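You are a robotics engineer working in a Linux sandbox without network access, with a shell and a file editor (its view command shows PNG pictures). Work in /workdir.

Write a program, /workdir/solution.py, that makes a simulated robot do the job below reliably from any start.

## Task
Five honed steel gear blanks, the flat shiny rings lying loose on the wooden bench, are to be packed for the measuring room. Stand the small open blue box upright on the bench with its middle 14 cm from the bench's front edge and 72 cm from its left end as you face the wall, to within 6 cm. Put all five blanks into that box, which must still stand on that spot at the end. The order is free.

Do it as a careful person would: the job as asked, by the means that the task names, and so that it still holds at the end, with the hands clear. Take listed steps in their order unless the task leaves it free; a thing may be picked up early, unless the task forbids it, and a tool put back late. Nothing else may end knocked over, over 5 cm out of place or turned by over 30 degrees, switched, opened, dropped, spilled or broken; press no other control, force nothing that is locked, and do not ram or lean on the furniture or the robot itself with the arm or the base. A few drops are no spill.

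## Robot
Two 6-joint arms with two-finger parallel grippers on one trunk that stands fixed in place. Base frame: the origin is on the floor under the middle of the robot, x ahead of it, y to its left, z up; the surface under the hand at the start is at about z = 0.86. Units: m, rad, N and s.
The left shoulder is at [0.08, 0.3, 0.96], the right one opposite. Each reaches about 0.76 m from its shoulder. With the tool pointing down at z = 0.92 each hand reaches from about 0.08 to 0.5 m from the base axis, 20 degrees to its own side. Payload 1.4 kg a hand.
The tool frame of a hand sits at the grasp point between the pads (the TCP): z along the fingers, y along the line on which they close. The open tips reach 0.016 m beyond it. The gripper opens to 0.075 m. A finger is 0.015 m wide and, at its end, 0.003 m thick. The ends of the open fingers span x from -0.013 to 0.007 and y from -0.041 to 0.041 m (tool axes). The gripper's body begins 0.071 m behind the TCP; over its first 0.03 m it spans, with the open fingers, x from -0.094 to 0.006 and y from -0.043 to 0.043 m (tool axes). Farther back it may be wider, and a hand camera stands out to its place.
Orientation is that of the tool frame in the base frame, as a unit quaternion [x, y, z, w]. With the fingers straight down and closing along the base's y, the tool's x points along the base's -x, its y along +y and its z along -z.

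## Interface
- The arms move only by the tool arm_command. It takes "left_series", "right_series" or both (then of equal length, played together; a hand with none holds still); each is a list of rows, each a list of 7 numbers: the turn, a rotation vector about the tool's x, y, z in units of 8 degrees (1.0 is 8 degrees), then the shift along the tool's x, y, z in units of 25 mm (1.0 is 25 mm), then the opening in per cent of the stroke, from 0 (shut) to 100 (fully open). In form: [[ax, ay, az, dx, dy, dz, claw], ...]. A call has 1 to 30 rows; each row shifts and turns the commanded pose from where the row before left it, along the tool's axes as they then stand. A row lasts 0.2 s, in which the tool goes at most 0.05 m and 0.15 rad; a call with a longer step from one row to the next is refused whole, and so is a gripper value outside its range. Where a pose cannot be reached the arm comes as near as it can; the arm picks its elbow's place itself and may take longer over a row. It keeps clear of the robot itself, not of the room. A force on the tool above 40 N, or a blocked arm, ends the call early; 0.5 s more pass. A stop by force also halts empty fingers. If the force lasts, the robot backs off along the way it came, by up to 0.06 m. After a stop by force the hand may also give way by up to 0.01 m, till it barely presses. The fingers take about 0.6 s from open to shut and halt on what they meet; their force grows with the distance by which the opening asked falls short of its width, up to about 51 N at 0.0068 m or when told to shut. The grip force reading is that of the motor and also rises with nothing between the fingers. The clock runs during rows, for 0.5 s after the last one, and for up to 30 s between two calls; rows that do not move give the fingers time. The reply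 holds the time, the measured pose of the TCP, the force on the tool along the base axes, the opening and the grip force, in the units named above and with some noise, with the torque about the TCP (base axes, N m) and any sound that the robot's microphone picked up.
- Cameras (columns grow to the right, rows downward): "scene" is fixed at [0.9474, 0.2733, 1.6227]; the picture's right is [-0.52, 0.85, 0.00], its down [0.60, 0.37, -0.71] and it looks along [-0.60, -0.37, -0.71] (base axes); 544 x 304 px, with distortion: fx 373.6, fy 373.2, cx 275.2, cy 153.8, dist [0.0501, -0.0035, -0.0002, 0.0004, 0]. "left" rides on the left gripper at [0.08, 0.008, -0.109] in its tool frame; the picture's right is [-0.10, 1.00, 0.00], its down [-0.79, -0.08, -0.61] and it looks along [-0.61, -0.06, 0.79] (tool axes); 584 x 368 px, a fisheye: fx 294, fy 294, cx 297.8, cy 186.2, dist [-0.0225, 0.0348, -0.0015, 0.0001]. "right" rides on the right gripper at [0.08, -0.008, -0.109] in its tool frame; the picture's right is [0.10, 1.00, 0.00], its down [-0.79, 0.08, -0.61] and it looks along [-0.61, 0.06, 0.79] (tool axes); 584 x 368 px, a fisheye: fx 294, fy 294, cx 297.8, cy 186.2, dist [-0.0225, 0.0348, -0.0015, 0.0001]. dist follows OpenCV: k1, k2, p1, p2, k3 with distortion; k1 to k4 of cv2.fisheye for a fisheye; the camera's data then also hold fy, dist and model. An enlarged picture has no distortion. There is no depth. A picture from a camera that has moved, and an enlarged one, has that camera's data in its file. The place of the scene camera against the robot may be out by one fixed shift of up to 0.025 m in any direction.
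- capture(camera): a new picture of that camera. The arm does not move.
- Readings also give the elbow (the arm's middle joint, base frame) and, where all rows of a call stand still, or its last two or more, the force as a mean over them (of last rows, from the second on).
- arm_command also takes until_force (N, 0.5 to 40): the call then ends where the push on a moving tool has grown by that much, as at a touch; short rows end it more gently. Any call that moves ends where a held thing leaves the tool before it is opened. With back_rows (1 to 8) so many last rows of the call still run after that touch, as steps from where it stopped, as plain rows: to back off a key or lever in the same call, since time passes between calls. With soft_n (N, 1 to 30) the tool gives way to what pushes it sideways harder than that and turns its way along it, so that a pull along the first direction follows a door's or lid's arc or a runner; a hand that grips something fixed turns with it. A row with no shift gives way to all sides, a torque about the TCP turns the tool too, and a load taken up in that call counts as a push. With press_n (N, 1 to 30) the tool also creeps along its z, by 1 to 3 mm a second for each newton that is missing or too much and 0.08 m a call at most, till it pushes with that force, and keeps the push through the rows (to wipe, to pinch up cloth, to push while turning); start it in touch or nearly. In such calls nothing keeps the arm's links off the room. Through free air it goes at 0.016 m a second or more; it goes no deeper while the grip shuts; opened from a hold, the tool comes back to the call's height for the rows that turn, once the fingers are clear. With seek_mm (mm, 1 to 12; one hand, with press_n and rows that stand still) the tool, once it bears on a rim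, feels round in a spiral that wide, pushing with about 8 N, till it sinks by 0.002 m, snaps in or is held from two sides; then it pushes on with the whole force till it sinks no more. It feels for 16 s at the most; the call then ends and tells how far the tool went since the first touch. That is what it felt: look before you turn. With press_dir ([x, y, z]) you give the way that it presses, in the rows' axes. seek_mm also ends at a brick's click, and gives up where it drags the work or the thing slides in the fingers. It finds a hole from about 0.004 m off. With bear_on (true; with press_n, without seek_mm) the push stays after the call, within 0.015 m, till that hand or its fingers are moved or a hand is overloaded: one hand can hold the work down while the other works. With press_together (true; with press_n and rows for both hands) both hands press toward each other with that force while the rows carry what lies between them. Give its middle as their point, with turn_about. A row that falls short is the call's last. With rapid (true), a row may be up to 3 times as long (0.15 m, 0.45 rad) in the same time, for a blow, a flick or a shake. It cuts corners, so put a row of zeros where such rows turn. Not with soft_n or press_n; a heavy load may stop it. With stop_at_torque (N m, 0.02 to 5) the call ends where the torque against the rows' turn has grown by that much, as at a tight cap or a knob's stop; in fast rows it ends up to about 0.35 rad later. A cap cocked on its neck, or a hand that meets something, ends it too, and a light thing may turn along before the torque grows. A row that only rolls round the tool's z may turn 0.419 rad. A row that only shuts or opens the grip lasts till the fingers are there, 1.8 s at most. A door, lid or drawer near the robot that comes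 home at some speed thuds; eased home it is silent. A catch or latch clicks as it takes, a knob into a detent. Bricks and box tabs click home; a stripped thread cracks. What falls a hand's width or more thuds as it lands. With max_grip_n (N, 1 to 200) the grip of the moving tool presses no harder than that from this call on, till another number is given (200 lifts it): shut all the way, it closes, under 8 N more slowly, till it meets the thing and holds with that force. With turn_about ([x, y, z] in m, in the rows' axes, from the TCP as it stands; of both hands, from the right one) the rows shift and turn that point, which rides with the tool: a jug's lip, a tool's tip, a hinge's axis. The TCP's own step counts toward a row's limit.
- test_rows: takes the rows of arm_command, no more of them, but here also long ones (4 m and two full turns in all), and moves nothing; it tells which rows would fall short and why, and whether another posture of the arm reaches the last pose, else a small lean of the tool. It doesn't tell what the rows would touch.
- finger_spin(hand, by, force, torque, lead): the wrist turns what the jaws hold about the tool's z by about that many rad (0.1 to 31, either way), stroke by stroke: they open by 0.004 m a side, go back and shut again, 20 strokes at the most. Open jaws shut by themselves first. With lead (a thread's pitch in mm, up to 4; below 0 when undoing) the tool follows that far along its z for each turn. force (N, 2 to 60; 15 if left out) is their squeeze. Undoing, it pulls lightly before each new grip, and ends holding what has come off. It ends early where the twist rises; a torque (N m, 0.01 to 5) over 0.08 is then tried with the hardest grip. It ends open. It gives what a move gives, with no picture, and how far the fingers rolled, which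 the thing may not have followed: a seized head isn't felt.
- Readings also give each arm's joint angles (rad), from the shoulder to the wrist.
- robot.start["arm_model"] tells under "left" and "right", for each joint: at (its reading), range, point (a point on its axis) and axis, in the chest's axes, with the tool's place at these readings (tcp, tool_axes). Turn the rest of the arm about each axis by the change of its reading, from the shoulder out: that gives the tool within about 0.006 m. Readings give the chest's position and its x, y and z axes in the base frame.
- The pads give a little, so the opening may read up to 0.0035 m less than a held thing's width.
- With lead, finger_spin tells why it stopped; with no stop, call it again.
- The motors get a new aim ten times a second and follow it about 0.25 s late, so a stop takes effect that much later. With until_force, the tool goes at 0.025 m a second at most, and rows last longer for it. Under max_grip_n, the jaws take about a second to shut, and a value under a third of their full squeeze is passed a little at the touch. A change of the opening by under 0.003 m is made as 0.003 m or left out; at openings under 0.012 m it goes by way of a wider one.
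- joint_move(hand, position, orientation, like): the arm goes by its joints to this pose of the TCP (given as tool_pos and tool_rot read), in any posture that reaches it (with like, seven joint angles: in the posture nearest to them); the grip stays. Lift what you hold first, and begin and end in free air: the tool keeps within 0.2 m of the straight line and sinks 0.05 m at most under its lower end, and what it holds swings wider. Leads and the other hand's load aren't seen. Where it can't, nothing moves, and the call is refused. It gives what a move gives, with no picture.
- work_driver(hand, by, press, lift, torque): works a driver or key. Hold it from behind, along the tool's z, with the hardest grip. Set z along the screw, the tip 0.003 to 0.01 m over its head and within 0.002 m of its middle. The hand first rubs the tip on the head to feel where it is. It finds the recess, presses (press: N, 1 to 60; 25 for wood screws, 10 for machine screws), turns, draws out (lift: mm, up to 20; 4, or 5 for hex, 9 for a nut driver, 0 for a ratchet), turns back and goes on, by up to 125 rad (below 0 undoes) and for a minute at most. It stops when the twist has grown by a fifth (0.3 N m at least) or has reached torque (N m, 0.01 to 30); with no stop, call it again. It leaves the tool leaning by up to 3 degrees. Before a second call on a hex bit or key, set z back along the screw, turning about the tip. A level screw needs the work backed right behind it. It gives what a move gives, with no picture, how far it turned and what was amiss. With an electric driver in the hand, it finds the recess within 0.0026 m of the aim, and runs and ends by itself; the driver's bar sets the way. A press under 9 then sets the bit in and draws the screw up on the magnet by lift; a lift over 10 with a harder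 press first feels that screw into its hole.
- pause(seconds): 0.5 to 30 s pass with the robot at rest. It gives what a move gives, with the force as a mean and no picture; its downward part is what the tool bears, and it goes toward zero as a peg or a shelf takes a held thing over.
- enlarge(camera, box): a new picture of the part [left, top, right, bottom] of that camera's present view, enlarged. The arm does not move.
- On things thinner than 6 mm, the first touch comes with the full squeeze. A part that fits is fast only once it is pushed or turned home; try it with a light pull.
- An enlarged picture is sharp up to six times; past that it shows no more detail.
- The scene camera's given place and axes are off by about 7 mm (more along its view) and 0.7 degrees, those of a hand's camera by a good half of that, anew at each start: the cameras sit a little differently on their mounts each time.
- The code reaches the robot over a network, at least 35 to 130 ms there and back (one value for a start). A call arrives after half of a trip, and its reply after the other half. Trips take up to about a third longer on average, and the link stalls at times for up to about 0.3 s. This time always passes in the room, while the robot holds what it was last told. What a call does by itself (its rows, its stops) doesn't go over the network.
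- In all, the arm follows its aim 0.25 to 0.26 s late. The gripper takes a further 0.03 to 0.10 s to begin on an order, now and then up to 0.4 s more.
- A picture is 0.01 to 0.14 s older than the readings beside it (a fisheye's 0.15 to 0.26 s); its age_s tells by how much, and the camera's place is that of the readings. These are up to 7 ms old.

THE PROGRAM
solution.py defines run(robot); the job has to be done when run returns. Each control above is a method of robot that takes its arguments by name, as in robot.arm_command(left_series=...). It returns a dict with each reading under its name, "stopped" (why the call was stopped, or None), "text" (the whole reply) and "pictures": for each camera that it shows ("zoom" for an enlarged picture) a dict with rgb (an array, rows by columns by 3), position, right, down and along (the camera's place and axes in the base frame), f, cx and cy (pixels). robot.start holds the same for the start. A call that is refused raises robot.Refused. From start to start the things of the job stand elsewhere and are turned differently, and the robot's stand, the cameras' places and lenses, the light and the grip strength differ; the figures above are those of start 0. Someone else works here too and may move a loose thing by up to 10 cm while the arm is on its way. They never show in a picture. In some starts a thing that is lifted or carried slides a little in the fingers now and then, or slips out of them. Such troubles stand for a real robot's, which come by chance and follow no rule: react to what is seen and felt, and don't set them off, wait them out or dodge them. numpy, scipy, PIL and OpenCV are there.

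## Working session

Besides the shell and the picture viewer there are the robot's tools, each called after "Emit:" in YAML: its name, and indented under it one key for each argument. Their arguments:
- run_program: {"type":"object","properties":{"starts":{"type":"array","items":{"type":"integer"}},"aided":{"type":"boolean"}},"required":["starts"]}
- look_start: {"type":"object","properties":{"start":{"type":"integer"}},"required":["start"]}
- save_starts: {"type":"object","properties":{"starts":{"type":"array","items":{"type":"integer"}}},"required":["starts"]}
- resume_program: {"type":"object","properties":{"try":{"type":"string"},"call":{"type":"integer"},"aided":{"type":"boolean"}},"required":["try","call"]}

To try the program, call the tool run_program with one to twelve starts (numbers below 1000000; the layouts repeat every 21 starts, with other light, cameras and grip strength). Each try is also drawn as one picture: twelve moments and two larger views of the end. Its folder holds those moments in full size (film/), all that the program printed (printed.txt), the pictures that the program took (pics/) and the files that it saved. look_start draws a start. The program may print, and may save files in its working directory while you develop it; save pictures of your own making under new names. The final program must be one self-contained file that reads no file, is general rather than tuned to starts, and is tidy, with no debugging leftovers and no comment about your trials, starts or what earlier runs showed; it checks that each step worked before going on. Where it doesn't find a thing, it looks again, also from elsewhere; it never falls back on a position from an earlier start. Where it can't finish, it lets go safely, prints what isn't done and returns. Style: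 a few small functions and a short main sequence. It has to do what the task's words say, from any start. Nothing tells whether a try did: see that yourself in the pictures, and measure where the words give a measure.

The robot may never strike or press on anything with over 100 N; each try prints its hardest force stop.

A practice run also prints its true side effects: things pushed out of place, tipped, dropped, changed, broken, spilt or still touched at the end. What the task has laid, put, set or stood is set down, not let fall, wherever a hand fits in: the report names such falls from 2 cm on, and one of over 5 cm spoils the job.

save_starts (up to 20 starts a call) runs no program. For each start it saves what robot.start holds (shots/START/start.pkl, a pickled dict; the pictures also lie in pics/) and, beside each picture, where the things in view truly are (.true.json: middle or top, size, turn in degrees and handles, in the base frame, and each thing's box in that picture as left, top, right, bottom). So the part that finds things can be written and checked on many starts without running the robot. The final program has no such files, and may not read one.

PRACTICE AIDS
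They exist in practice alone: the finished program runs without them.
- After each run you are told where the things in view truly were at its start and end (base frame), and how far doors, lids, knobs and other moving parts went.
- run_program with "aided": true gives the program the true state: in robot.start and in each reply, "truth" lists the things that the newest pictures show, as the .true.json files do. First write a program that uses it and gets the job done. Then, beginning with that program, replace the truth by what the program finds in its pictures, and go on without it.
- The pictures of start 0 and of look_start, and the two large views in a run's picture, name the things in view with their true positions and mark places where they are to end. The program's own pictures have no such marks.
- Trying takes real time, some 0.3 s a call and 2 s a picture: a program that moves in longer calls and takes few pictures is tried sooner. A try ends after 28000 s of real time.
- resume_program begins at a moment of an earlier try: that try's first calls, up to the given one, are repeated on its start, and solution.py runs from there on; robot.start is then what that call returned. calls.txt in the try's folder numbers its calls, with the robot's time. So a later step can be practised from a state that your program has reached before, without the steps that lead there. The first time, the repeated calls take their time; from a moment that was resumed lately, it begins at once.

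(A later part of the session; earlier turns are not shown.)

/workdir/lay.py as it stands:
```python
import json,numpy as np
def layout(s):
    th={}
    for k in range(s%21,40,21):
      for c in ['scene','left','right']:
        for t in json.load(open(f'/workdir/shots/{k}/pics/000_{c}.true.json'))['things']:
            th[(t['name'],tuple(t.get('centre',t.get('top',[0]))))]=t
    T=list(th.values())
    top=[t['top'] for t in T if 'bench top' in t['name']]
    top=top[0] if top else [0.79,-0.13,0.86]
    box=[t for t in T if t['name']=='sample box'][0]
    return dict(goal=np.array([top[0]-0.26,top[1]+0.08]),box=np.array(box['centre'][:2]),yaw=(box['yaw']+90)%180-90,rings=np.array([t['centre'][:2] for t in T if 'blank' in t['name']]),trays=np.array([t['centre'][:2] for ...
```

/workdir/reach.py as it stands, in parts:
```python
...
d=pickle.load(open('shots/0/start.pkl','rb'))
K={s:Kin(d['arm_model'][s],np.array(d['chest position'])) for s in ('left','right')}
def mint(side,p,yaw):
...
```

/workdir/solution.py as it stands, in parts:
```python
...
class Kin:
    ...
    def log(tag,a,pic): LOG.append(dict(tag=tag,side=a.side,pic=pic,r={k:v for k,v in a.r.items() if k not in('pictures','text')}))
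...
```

View /workdir/viz/a.png

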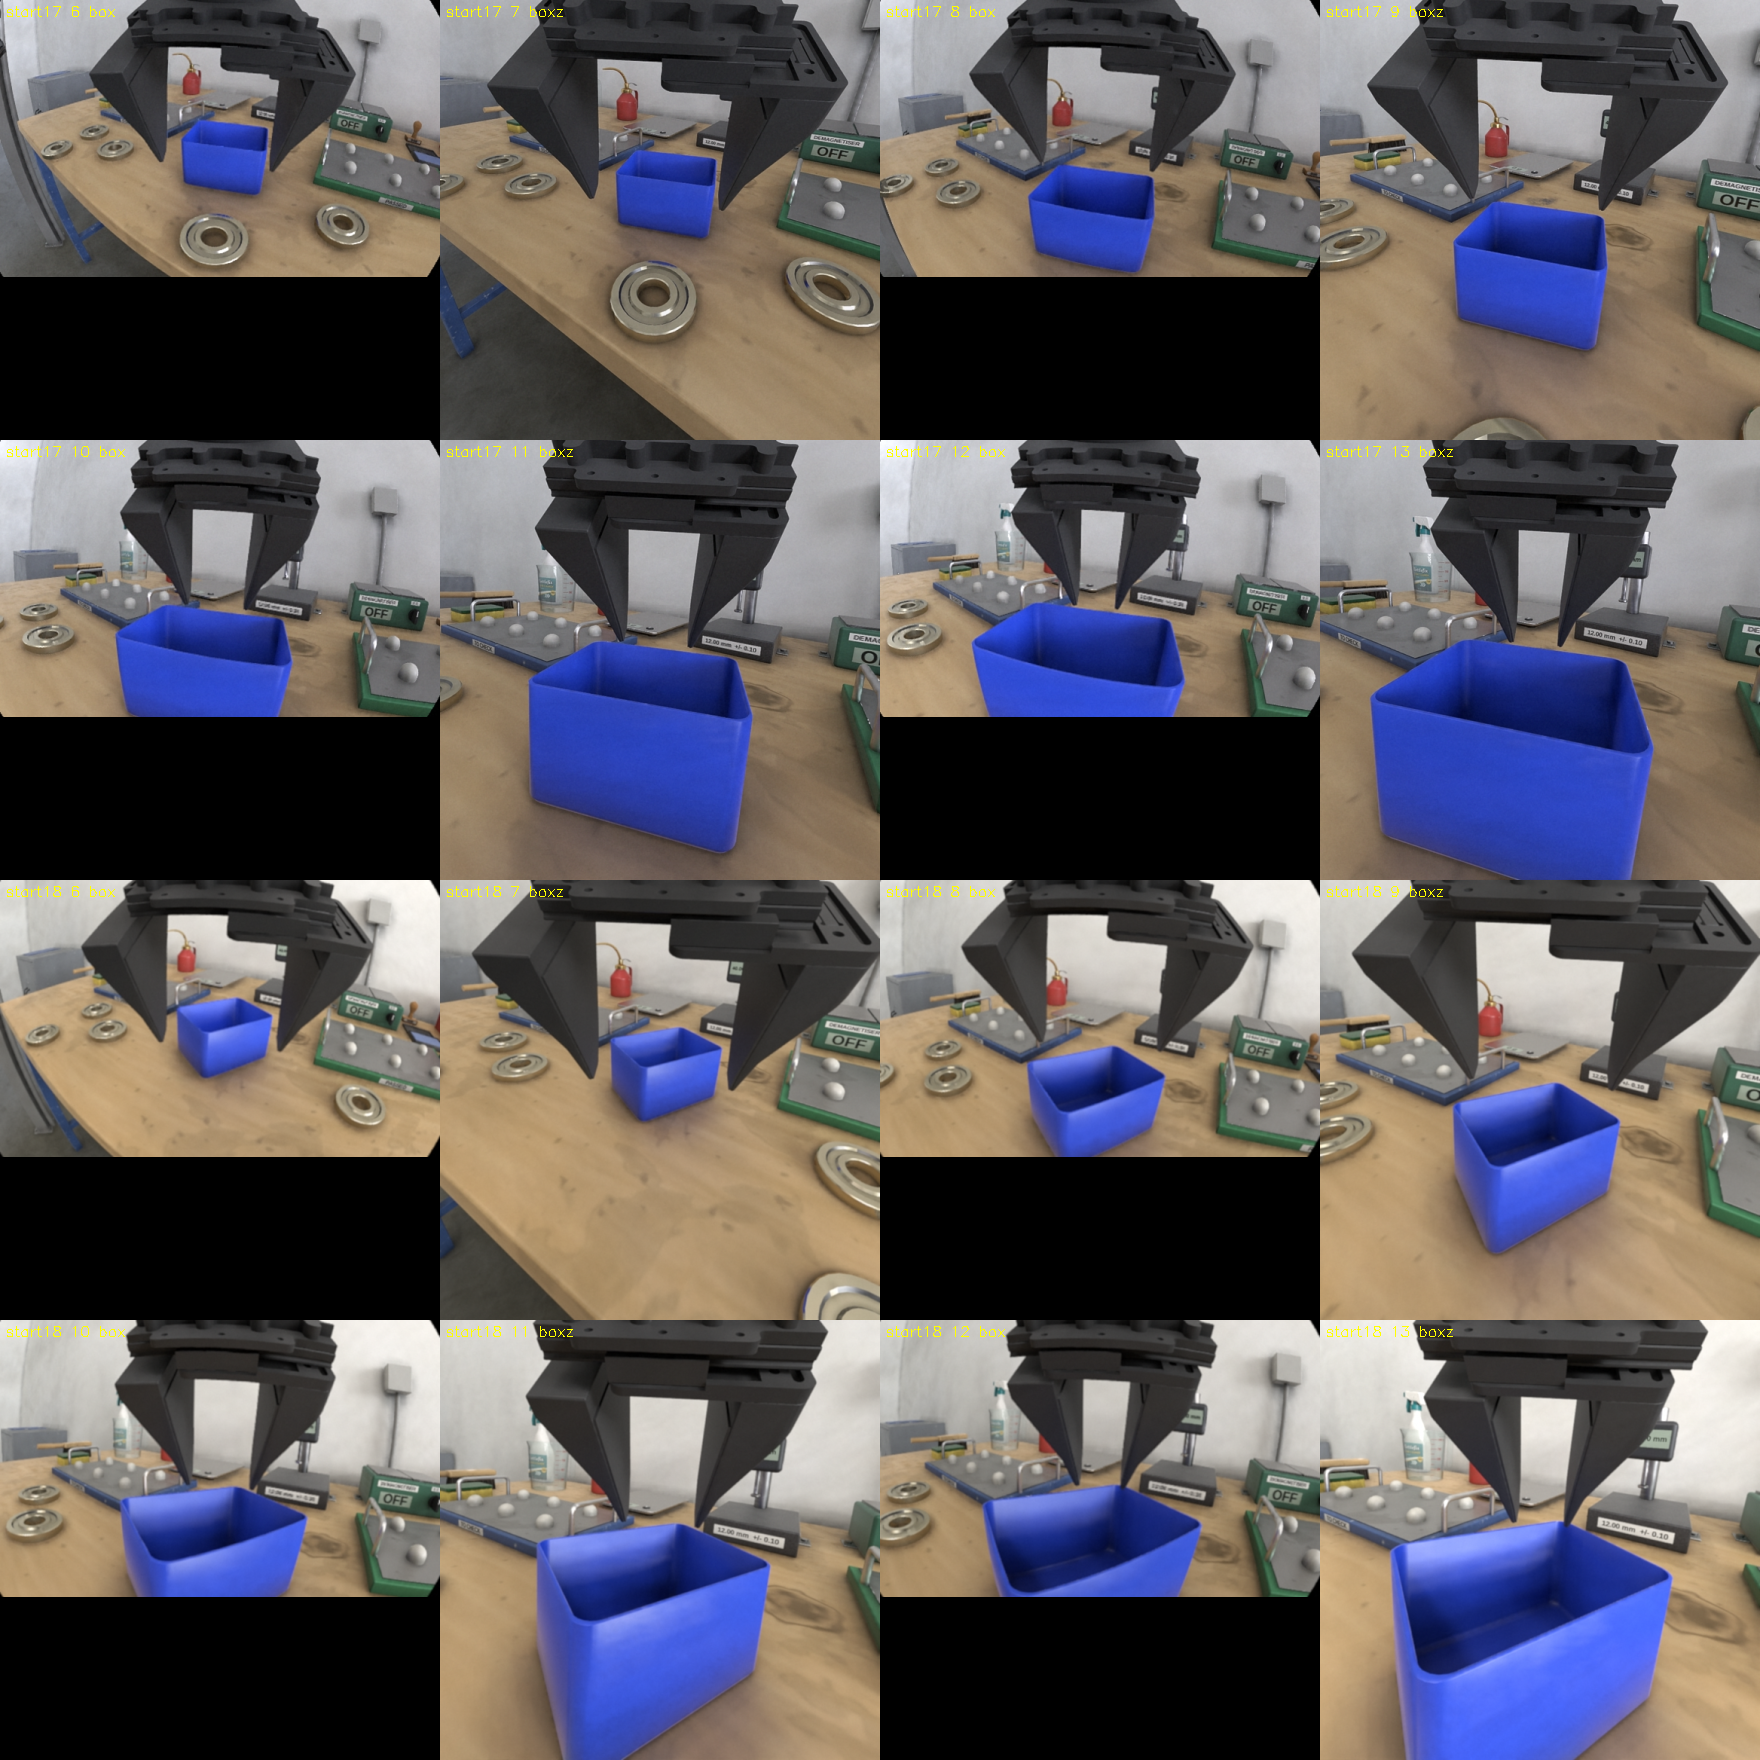

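View /workdir/viz/b.png

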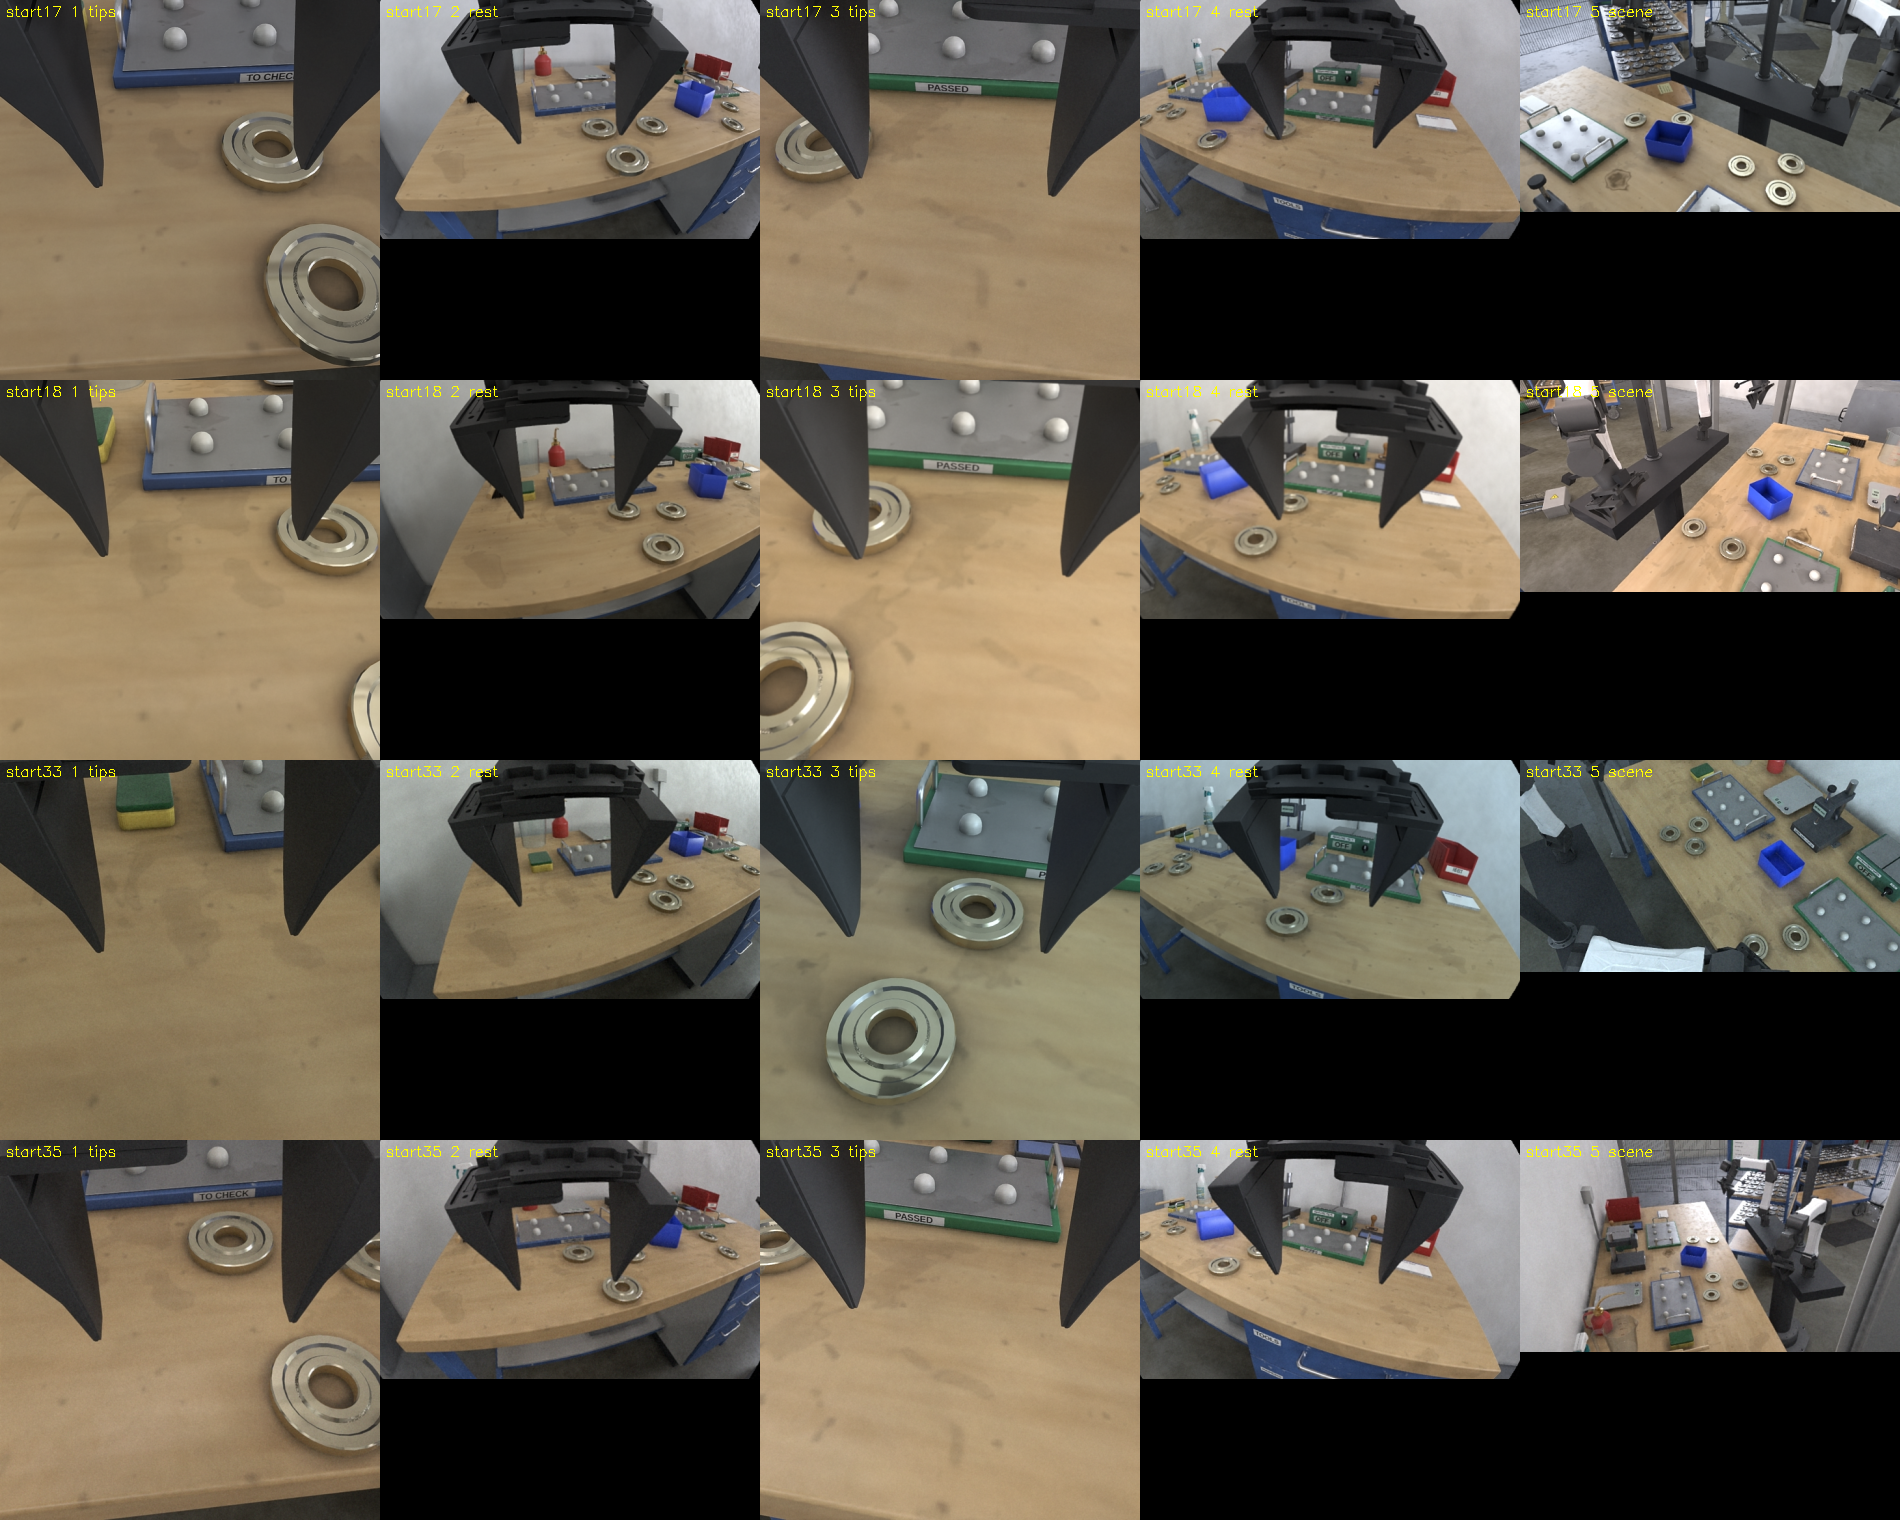

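```bash
cd /workdir; mkdir -p src; cat > src/p1_see.py <<'E'
"""Stand the blue box on its spot on the bench and stack the five gear blanks in it.

The arms' readings are a few degrees off, so every grasp and every set-down is aimed with the
hand's own camera: the outline of a blank or of the box gives its place relative to the fingers
and, since both stand level on the bench, also the hand's true lean and height.
"""
import itertools

import cv2
import numpy as np
from scipy import ndimage
from scipy.spatial.transform import Rotation

# The job (m).
BLANKS = 5
FROM_FRONT, FROM_LEFT, SPOT_TOLERANCE = 0.14, 0.72, 0.06
BENCH = 0.86

# The things (m). A blank's frame lies in its top face, the box's in its underside.
RADIUS, BORE, THICK = 0.042, 0.015, 0.012
BOX_HALF, BOX_HEIGHT, BOX_CORNER, BOX_WALL = np.array([0.05, 0.065]), 0.08, 0.008, 0.0025
RIM = BENCH + BOX_HEIGHT

# The gripper (m, tool frame). A finger is a wedge: far edge x and thickness at each z.
STROKE = 0.075
FINGER_NEAR = 0.006
FINGER_Z = np.array([-0.06, -0.05, -0.046, -0.033, -0.02, 0.0, 0.016])
FINGER_FAR = np.array([-0.096, -0.096, -0.075, -0.052, -0.04, -0.021, -0.006])
FINGER_THICK = np.array([0.031, 0.028, 0.026, 0.02, 0.014, 0.007, 0.003])
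CAMERA = np.array([0.087, 0.0, -0.118])

# Parts of a hand's picture that are enlarged, as fractions of its width and height.
CLOSE, WIDE = (0.26, 0.0, 0.75, 0.62), (0.17, 0.0, 0.84, 0.8)


class Failed(Exception):
    """A step did not work."""


# ---------------------------------------------------------------- geometry

def frame(position=(0, 0, 0), turn=(0, 0, 0)):
    pose = np.eye(4)
    pose[:3, :3] = cv2.Rodrigues(np.array(turn, float))[0]
    pose[:3, 3] = position
    return pose


def apply(pose, points):
    return np.asarray(points) @ pose[:3, :3].T + pose[:3, 3]


def shifted(pose, x=0.0, y=0.0, z=0.0):
    return frame((x, y, z)) @ pose


def turn_of(pose):
    return Rotation.from_matrix(pose[:3, :3]).as_rotvec()


def yaw_of(pose):
    return np.arctan2(-pose[0, 1], pose[1, 1])


def tool(position, yaw, tilt):
    """Tool pose with the fingers leaning forward by tilt and closing level, across the yaw."""
    return frame(position, (0, 0, yaw)) @ frame(turn=(0, np.pi - tilt, 0))


def finger_points(opening, side):
    """Points on the edges of one finger, in the tool frame."""
    z = np.linspace(FINGER_Z[0], FINGER_Z[-1], 20)
    edges = itertools.product((np.full(len(z), FINGER_NEAR), np.interp(z, FINGER_Z, FINGER_FAR)),
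                              (0 * z, np.interp(z, FINGER_Z, FINGER_THICK)))
    return np.vstack([np.c_[x, side * (opening / 2 + y), z] for x, y in edges])


# ---------------------------------------------------------------- seeing

class View:
    """A picture and its camera; hidden marks the pixels that the hand covers."""

    def __init__(self, picture):
        axes = np.array([picture['right'], picture['down'], picture['along']]).T
        self.pose = frame(picture['position'], Rotation.from_matrix(axes).as_rotvec())
        self.focal = np.array([picture['f'], picture.get('fy', picture['f'])])
        self.centre = np.array([picture['cx'], picture['cy']])
        self.fisheye = picture.get('model') == 'fisheye'
        self.dist = np.array(picture.get('dist', (0, 0)))[:4 if self.fisheye else 2]
        self.logs = np.log(cv2.GaussianBlur(picture['rgb'].astype(np.float32), (0, 0), 0.7) + 8)
        self.warmth = self.logs @ np.float32([1, -0.6, -0.4])
        self.blueness = self.logs @ np.float32([-0.5, -0.5, 1])
        self.hidden = np.zeros(self.warmth.shape, np.uint8)

    def pixels(self, points):
        local = (np.asarray(points) - self.pose[:3, 3]) @ self.pose[:3, :3]
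        side, ahead = np.linalg.norm(local[..., :2], axis=-1, keepdims=True) + 1e-9, local[..., 2:]
        r = np.arctan2(side, ahead) if self.fisheye else np.minimum(side / np.maximum(ahead, 1e-6), 3)
        r = r * np.polyval(np.r_[self.dist[::-1], 1], r * r)
        return local[..., :2] / side * r * self.focal + self.centre

    def hide(self, points):
        hull = cv2.convexHull(self.pixels(points).astype(np.int32))
        cv2.fillConvexPoly(self.hidden, hull, 1)
        cv2.polylines(self.hidden, [hull], True, 1, 7)

    def sample(self, image, pixels):
        """The image at these pixels; NaN where hidden or outside."""
        pixels = pixels.astype(np.float32)
        return cv2.remap(np.where(self.hidden, np.float32('nan'), image), pixels[..., 0], pixels[..., 1],
                         cv2.INTER_LINEAR, borderValue=np.nan)

    def from_above(self, image, xs, ys, z):
        grid = np.stack(np.meshgrid(xs, ys, [z], indexing='ij'), -1)[:, :, 0]
        return self.sample(image, self.pixels(grid))


def edge_targets(view, image, points, tangents, outward, span):
    """Across each outline point, the place where the image rises most steeply going outward."""
    here = view.pixels(points)
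    normal = (view.pixels(points + 1e-4 * tangents) - here)[:, ::-1] * (1, -1)
    normal *= np.sign(np.sum((view.pixels(points + 1e-4 * outward) - here) * normal, 1))[:, None]
    normal /= np.linalg.norm(normal, axis=1, keepdims=True) + 1e-12
    steps = np.arange(-span - 3, span + 3.1, 0.5)
    profile = view.sample(image, here[:, None] + steps[:, None] * normal[:, None])
    slope = np.nan_to_num(5 * ndimage.gaussian_filter1d(profile, 2, order=1, truncate=3))
    slope *= np.maximum(1 - 0.4 * (steps / span) ** 2, 0) * (abs(steps) <= span)
    strength = slope.max(1)
    peak = np.maximum(slope - 0.7 * strength[:, None], 0) * (abs(steps - steps[slope.argmax(1), None]) < 2.1)
    offset = peak @ steps / (peak.sum(1) + 1e-9)
    return here + offset[:, None] * normal, normal, strength, np.isfinite(profile[:, len(steps) // 2])


def fit_outline(view, image, outline, pose, freedom, contrast, span):
    """Shift and turn pose until its outline lies on the picture's edges.

    Returns the pose and the share of the visible outline that the picture confirms."""
    def placed(change):
        return frame(pose[:3, 3] + change[:3], change[3:]) @ frame(-pose[:3, 3]) @ pose

    change = np.zeros(6)
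    for span in np.maximum(span * 0.7 ** np.arange(9), 3):
        now = placed(change)
        points, tangents, outward = outline(apply(np.linalg.inv(now), view.pose[:3, 3]))
        target, normal, strength, visible = edge_targets(
            view, image, apply(now, points), tangents @ now[:3, :3].T, outward @ now[:3, :3].T, span)
        trust = np.clip(strength / contrast - 0.5, 0, 1)

        def miss(change):
            return np.sum((view.pixels(apply(placed(change), points)) - target) * normal, 1)

        for scale in (span / 2, span / 3, span / 4):
            error = miss(change)
            slopes = np.stack([(miss(change + d) - error) * 1e3 for d in np.diag(freedom) * 1e-3], 1)
            weight = trust / (1 + (error / scale) ** 2) ** 2 / 4
            change = change - freedom * np.linalg.solve(
                slopes.T @ (slopes * weight[:, None]) + np.eye(6), slopes.T @ (weight * error) + change / freedom)
    return placed(change), np.sum(trust * (abs(miss(change)) < 1.5)) / max(visible.sum(), 0.45 * len(points))


def blank_outline(camera):
    angle = np.linspace(0, 2 * np.pi, 72, endpoint=False)
    out = np.c_[np.cos(angle), np.sin(angle), 0 * angle]
    along = np.cross((0, 0, 1), out)
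    return np.r_[out * RADIUS, out[::2] * BORE], np.r_[along, along[::2]], np.r_[out, -out[::2]]


def box_outline(camera):
    """The box's silhouette as seen from this camera position (in the box's frame)."""
    angle = np.linspace(0, 2 * np.pi, 64, endpoint=False) + np.pi / 64
    round_out = np.c_[np.cos(angle), np.sin(angle)]
    corners = np.sign(round_out) * (BOX_HALF - BOX_CORNER) + BOX_CORNER * round_out
    flat_out = np.repeat([[1, 0], [0, 1], [-1, 0], [0, -1]], 20, 0)
    along = np.tile(np.linspace(-1, 1, 20), 4)[:, None] * flat_out[:, ::-1] * (BOX_HALF - BOX_CORNER)
    plan, out = np.r_[flat_out * BOX_HALF + along, corners[::4]], np.r_[flat_out, round_out[::4]]
    out = np.c_[out, np.zeros(len(out))]
    far = np.sum((camera[:2] - plan) * out[:, :2], 1) < 0
    points, tangents = [np.c_[plan, far * BOX_HEIGHT]], [np.cross((0, 0, 1), out)]
    outward = [np.c_[0.01 * out[:, :2], 2 * far - 1]]
    bearing = np.angle((corners - camera[:2]) @ (1, 1j) / (-camera[:2] @ (1, 1j)))
    for i in (bearing.argmin(), bearing.argmax()):
        points.append(np.c_[np.tile(corners[i], (14, 1)), np.linspace(0.005, BOX_HEIGHT - 0.003, 14)])
        tangents.append(np.tile((0, 0, 1), (14, 1)))
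        outward.append(np.tile((*round_out[i], 0), (14, 1)))
    return np.vstack(points), np.vstack(tangents), np.vstack(outward)


def fit_blank(view, guess, slack=0.012):
    """The blank near guess, or None. Its face differs in tint from whatever lies around it."""
    distance = np.linalg.norm(guess[:3, 3] - view.pose[:3, 3])
    face = view.sample(view.warmth, view.pixels(apply(guess, blank_outline(None)[0][None, :72] * 0.68)))
    if np.isfinite(face).sum() < 10:
        return None
    pose, score = fit_outline(view, abs(view.warmth - np.nanmedian(face)), blank_outline, guess,
                              np.array([0.02, 0.02, 0.015, 0.08, 0.08, 1e-4]), 0.035,
                              slack * view.focal[0] / distance)
    view.score = score
    return pose if score > 0.55 else None


def fit_box(view, guess, slack=0.012, lean=0.08):
    distance = np.linalg.norm(guess[:3, 3] - view.pose[:3, 3])
    return fit_outline(view, -np.minimum(view.blueness, 1.0), box_outline, guess,
                       np.array([0.03, 0.03, lean / 5, lean, lean, 0.4]), 0.1, slack * view.focal[0] / distance)


def find_blanks(view, front):
    """Rough places of the blanks on the bench: a cool annulus round a warm hole, on warm wood."""
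    step = 0.003
    xs, ys = np.arange(front - 0.06, 0.86, step), np.arange(-0.72, 0.72, step)
    image = view.from_above(view.warmth, xs, ys, BENCH + THICK)
    seen = np.isfinite(image).astype(np.float32)
    offsets = np.add.outer(np.arange(-19, 20), 1j * np.arange(-19, 20)) * step

    def mean(inner, outer, sector=None):
        zone = (abs(offsets) >= inner) & (abs(offsets) < outer)
        if sector is not None:
            zone &= np.floor(np.angle(offsets) / (np.pi / 4)) % 8 == sector
        zone = np.float32(zone / zone.sum())
        cover = cv2.filter2D(seen, -1, zone)
        return np.where(cover > 0.5, cv2.filter2D(np.nan_to_num(image), -1, zone) / np.maximum(cover, 0.5), np.nan)

    face = np.array([mean(0.02, 0.037, s) for s in range(8)])
    around = np.array([mean(0.046, 0.055, s) for s in range(8)])
    hole = np.sort(np.nan_to_num(mean(0, 0.011) - face), 0)[2]
    edge = np.sort(np.nan_to_num(around - face), 0)[3]
    score = cv2.GaussianBlur(np.float32(np.minimum(hole, edge) + 0.3 * np.minimum(hole, 0.1)), (0, 0), 0.7)
    score[xs < front - 0.015] = 0
    peaks = np.argwhere((score == ndimage.maximum_filter(score, 25)) & (score > 0.055))
    view.scores = sorted([score[i, j] for i, j in peaks], reverse=True)
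    return [np.array([xs[i], ys[j]]) for i, j in sorted(peaks, key=lambda p: -score[tuple(p)])]


def find_box(view, lean):
    """The upright box in this picture, or None: the deep blue patch whose outline fits."""
    xs, ys = np.arange(0.25, 0.95, 0.004), np.arange(-0.65, 0.65, 0.004)
    blue = np.nan_to_num(view.from_above(view.blueness, xs, ys, BENCH + BOX_HEIGHT / 2)) > 0.7
    labels, count = ndimage.label(ndimage.binary_opening(blue, iterations=6))
    fits = []
    for label in np.argsort(-np.bincount(labels.ravel())[1:])[:2] + 1:
        cells = np.argwhere(labels == label)
        spots = np.c_[xs[cells[:, 0]], ys[cells[:, 1]], np.full(len(cells), BENCH + BOX_HEIGHT / 2)]
        x, y, _ = np.average(spots, 0, np.linalg.norm(spots - view.pose[:3, 3], axis=1) ** -3)
        fits += [fit_box(view, frame((x, y, BENCH), (0, 0, yaw)), 0.03, lean) for yaw in np.arange(6) * np.pi / 6]
    pose, score = max(fits, key=lambda fit: fit[1], default=(None, 0))
    view.score = score
    return pose if score > 0.6 else None
E
cat > t_scene.py <<'E'
import sys,time,pickle;sys.path.insert(0,'src')
from p1_see import *
from lay import layout
np.set_printoptions(precision=3,suppress=True,linewidth=170)
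for s in range(40):
    d=pickle.load(open(f'shots/{s}/start.pkl','rb'));v=View(d['pictures']['scene']);l=layout(s)
    t=time.time();B=find_blanks(v,l['goal'][0]-0.14);t1=time.time()-t
    dd=[np.linalg.norm(l['rings']-b,axis=1).min() for b in B]
    t=time.time();b=find_box(v,0.02);t2=time.time()-t
    print(s,'%.1f %.1f'%(t1,t2),[('%.2f'%sc)+('' if x<0.05 else '!!') for sc,x in zip(v.scores,dd)],'box %.2f'%v.score,None if b is None else (b[:3,3]-[*l['box'],0.86],round((np.degrees(yaw_of(b))-l['yaw']+90)%180-90,1)))
E
python3 t_scene.py
```

```text
0 0.1 0.1 ['0.19', '0.17', '0.15', '0.15', '0.14!!', '0.11', '0.08!!', '0.07!!', '0.07!!', '0.06!!'] box 1.00 (array([ 0.017, -0.012, -0.004]), np.float64(0.1))
1 0.1 0.1 ['0.23!!', '0.18', '0.17', '0.17', '0.17', '0.15', '0.11!!'] box 1.00 (array([-0.013,  0.005, -0.001]), np.float64(-0.3))
2 0.1 0.1 ['0.17', '0.16', '0.16', '0.15', '0.14', '0.14!!'] box 1.00 (array([-0.014, -0.014,  0.001]), np.float64(-0.0))
3 0.1 0.1 ['0.17', '0.17', '0.17', '0.14', '0.14', '0.07!!'] box 1.00 (array([-0.016, -0.001, -0.001]), np.float64(0.2))
4 0.1 0.1 ['0.19', '0.18', '0.16', '0.15', '0.15', '0.13!!', '0.08!!', '0.06!!', '0.06!!'] box 1.00 (array([-0.001,  0.006,  0.001]), np.float64(-0.2))
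5 0.1 0.1 ['0.22', '0.19', '0.17', '0.16', '0.13!!', '0.12', '0.06!!'] box 1.00 (array([-0.02 , -0.005, -0.005]), np.float64(-1.8))
6 0.2 0.1 ['0.16', '0.16', '0.15', '0.14', '0.12', '0.09!!', '0.06!!', '0.06!!'] box 0.97 (array([-0.007, -0.005, -0.   ]), np.float64(-0.2))
7 0.1 0.1 ['0.17', '0.17', '0.16', '0.16', '0.10', '0.09!!'] box 1.00 (array([0.004, 0.012, 0.002]), np.float64(-0.9))
8 0.1 0.1 ['0.18', '0.17', '0.16', '0.16', '0.14'] box 0.98 (array([-0.014,  0.008,  0.003]), np.float64(1.2))
9 0.1 0.1 ['0.20', '0.19', '0.18', '0.17', '0.13', '0.10!!', '0.09!!', '0.08!!'] box 0.99 (array([-0.003,  0.03 ,  0.003]), np.float64(-0.3))
10 0.1 0.1 ['0.18', '0.17', '0.15', '0.12', '0.10', '0.08!!', '0.06!!', '0.06!!'] box 1.00 (array([-0.011, -0.02 , -0.003]), np.float64(-0.6))
11 0.1 0.1 ['0.18', '0.18', '0.18', '0.11', '0.08', '0.06!!'] box 0.89 (array([ 0.014, -0.031, -0.002]), np.float64(-0.8))
12 0.1 0.1 ['0.16', '0.15', '0.15', '0.14', '0.14'] box 1.00 (array([-0.01 ,  0.002, -0.   ]), np.float64(-0.5))
13 0.1 0.1 ['0.16', '0.16', '0.15', '0.09', '0.09'] box 1.00 (array([-0.036, -0.014,  0.001]), np.float64(0.5))
14 0.1 0.1 ['0.18', '0.18', '0.17', '0.17', '0.08!!', '0.07!!'] box 1.00 (array([-0.014,  0.018, -0.001]), np.float64(-0.3))
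15 0.1 0.1 ['0.17', '0.17', '0.16', '0.16', '0.13'] box 1.00 (array([ 0.026, -0.02 , -0.   ]), np.float64(0.5))
16 0.1 0.1 ['0.19', '0.18', '0.16', '0.16', '0.14', '0.09!!', '0.09!!', '0.06!!'] box 1.00 (array([-0.003,  0.01 , -0.003]), np.float64(-0.3))
17 0.1 0.1 ['0.16', '0.15', '0.14', '0.12', '0.06', '0.06'] box 0.98 (array([-0.004, -0.002, -0.005]), np.float64(1.8))
18 0.1 0.1 ['0.19', '0.17', '0.17', '0.16', '0.13', '0.09!!', '0.07!!', '0.06!!'] box 1.00 (array([-0.017,  0.018,  0.004]), np.float64(0.0))
19 0.1 0.1 ['0.19', '0.18', '0.18', '0.13', '0.06!!', '0.06', '0.06!!'] box 1.00 (array([ 0.029, -0.009, -0.005]), np.float64(0.5))
20 0.1 0.1 ['0.19', '0.19', '0.19', '0.17', '0.15', '0.07!!', '0.06!!', '0.06!!'] box 1.00 (array([-0.003,  0.005,  0.005]), np.float64(0.5))
21 0.1 0.1 ['0.18', '0.17', '0.17', '0.17', '0.12', '0.08!!', '0.07!!', '0.07!!'] box 0.99 (array([0.003, 0.014, 0.002]), np.float64(-1.2))
22 0.1 0.1 ['0.18', '0.17', '0.17', '0.16', '0.16!!', '0.16', '0.10!!', '0.10!!'] box 1.00 (array([-0.008,  0.007, -0.001]), np.float64(0.3))
23 0.1 0.1 ['0.22', '0.18', '0.16', '0.14', '0.10', '0.06!!', '0.06!!'] box 1.00 (array([-0.002, -0.013,  0.001]), np.float64(-1.1))
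24 0.1 0.1 ['0.17', '0.15', '0.15', '0.14', '0.12', '0.07!!'] box 1.00 (array([-0.003, -0.023, -0.002]), np.float64(-0.6))
25 0.2 0.1 ['0.22', '0.18', '0.17', '0.17', '0.15', '0.09!!', '0.07!!', '0.06!!', '0.06!!'] box 1.00 (array([ 0.003,  0.009, -0.003]), np.float64(-0.4))
26 0.2 0.1 ['0.17', '0.17', '0.16', '0.16', '0.11', '0.08!!'] box 1.00 (array([-0.004, -0.002, -0.002]), np.float64(1.0))
27 0.2 0.1 ['0.17', '0.16', '0.16', '0.15!!', '0.13', '0.13', '0.08!!'] box 1.00 (array([ 0.011,  0.001, -0.002]), np.float64(-0.2))
28 0.1 0.1 ['0.16', '0.16', '0.16', '0.15', '0.10', '0.07!!', '0.07!!'] box 1.00 (array([-0.023,  0.001, -0.002]), np.float64(-0.6))
29 0.2 0.1 ['0.18', '0.17', '0.17', '0.15', '0.13', '0.13!!', '0.08!!'] box 1.00 (array([-0.013,  0.018,  0.003]), np.float64(-0.1))
30 0.2 0.1 ['0.19', '0.17', '0.17', '0.15', '0.12', '0.11!!', '0.08!!'] box 1.00 (array([-0.004,  0.002, -0.002]), np.float64(2.1))
31 0.2 0.1 ['0.17', '0.17', '0.16', '0.16', '0.15', '0.11!!', '0.10!!', '0.07!!'] box 1.00 (array([-0.013, -0.008, -0.002]), np.float64(-1.6))
32 0.2 0.1 ['0.19', '0.19', '0.17', '0.16!!', '0.10!!', '0.06!!', '0.06!!'] box 0.96 (array([ 0.033, -0.048,  0.002]), np.float64(-1.3))
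33 0.2 0.1 ['0.19', '0.19', '0.17', '0.17', '0.16', '0.12!!', '0.07!!', '0.06!!', '0.06!!'] box 1.00 (array([ 0.01 , -0.009, -0.002]), np.float64(-0.6))
34 0.1 0.1 ['0.19', '0.17', '0.10', '0.10', '0.07', '0.06!!'] box 1.00 (array([ 0.004, -0.019, -0.003]), np.float64(0.3))
35 0.2 0.1 ['0.18', '0.16', '0.12', '0.06', '0.06'] box 0.84 (array([-0.017, -0.001, -0.001]), np.float64(6.9))
36 0.2 0.1 ['0.17', '0.16', '0.16', '0.15', '0.09'] box 1.00 (array([ 0.02 , -0.028, -0.001]), np.float64(0.8))
37 0.2 0.1 ['0.22', '0.17', '0.16', '0.12', '0.11!!', '0.10!!', '0.09', '0.06!!'] box 0.94 (array([-0.01 , -0.01 ,  0.002]), np.float64(0.0))
38 0.2 0.1 ['0.18', '0.17', '0.17', '0.16', '0.16', '0.08!!', '0.06!!'] box 1.00 (array([-0.005, -0.008, -0.002]), np.float64(-3.1))
39 0.2 0.1 ['0.23', '0.22', '0.14', '0.14!!', '0.14!!', '0.10!!'] box 1.00 (array([-0.031, -0.029, -0.   ]), np.float64(-0.6))
```

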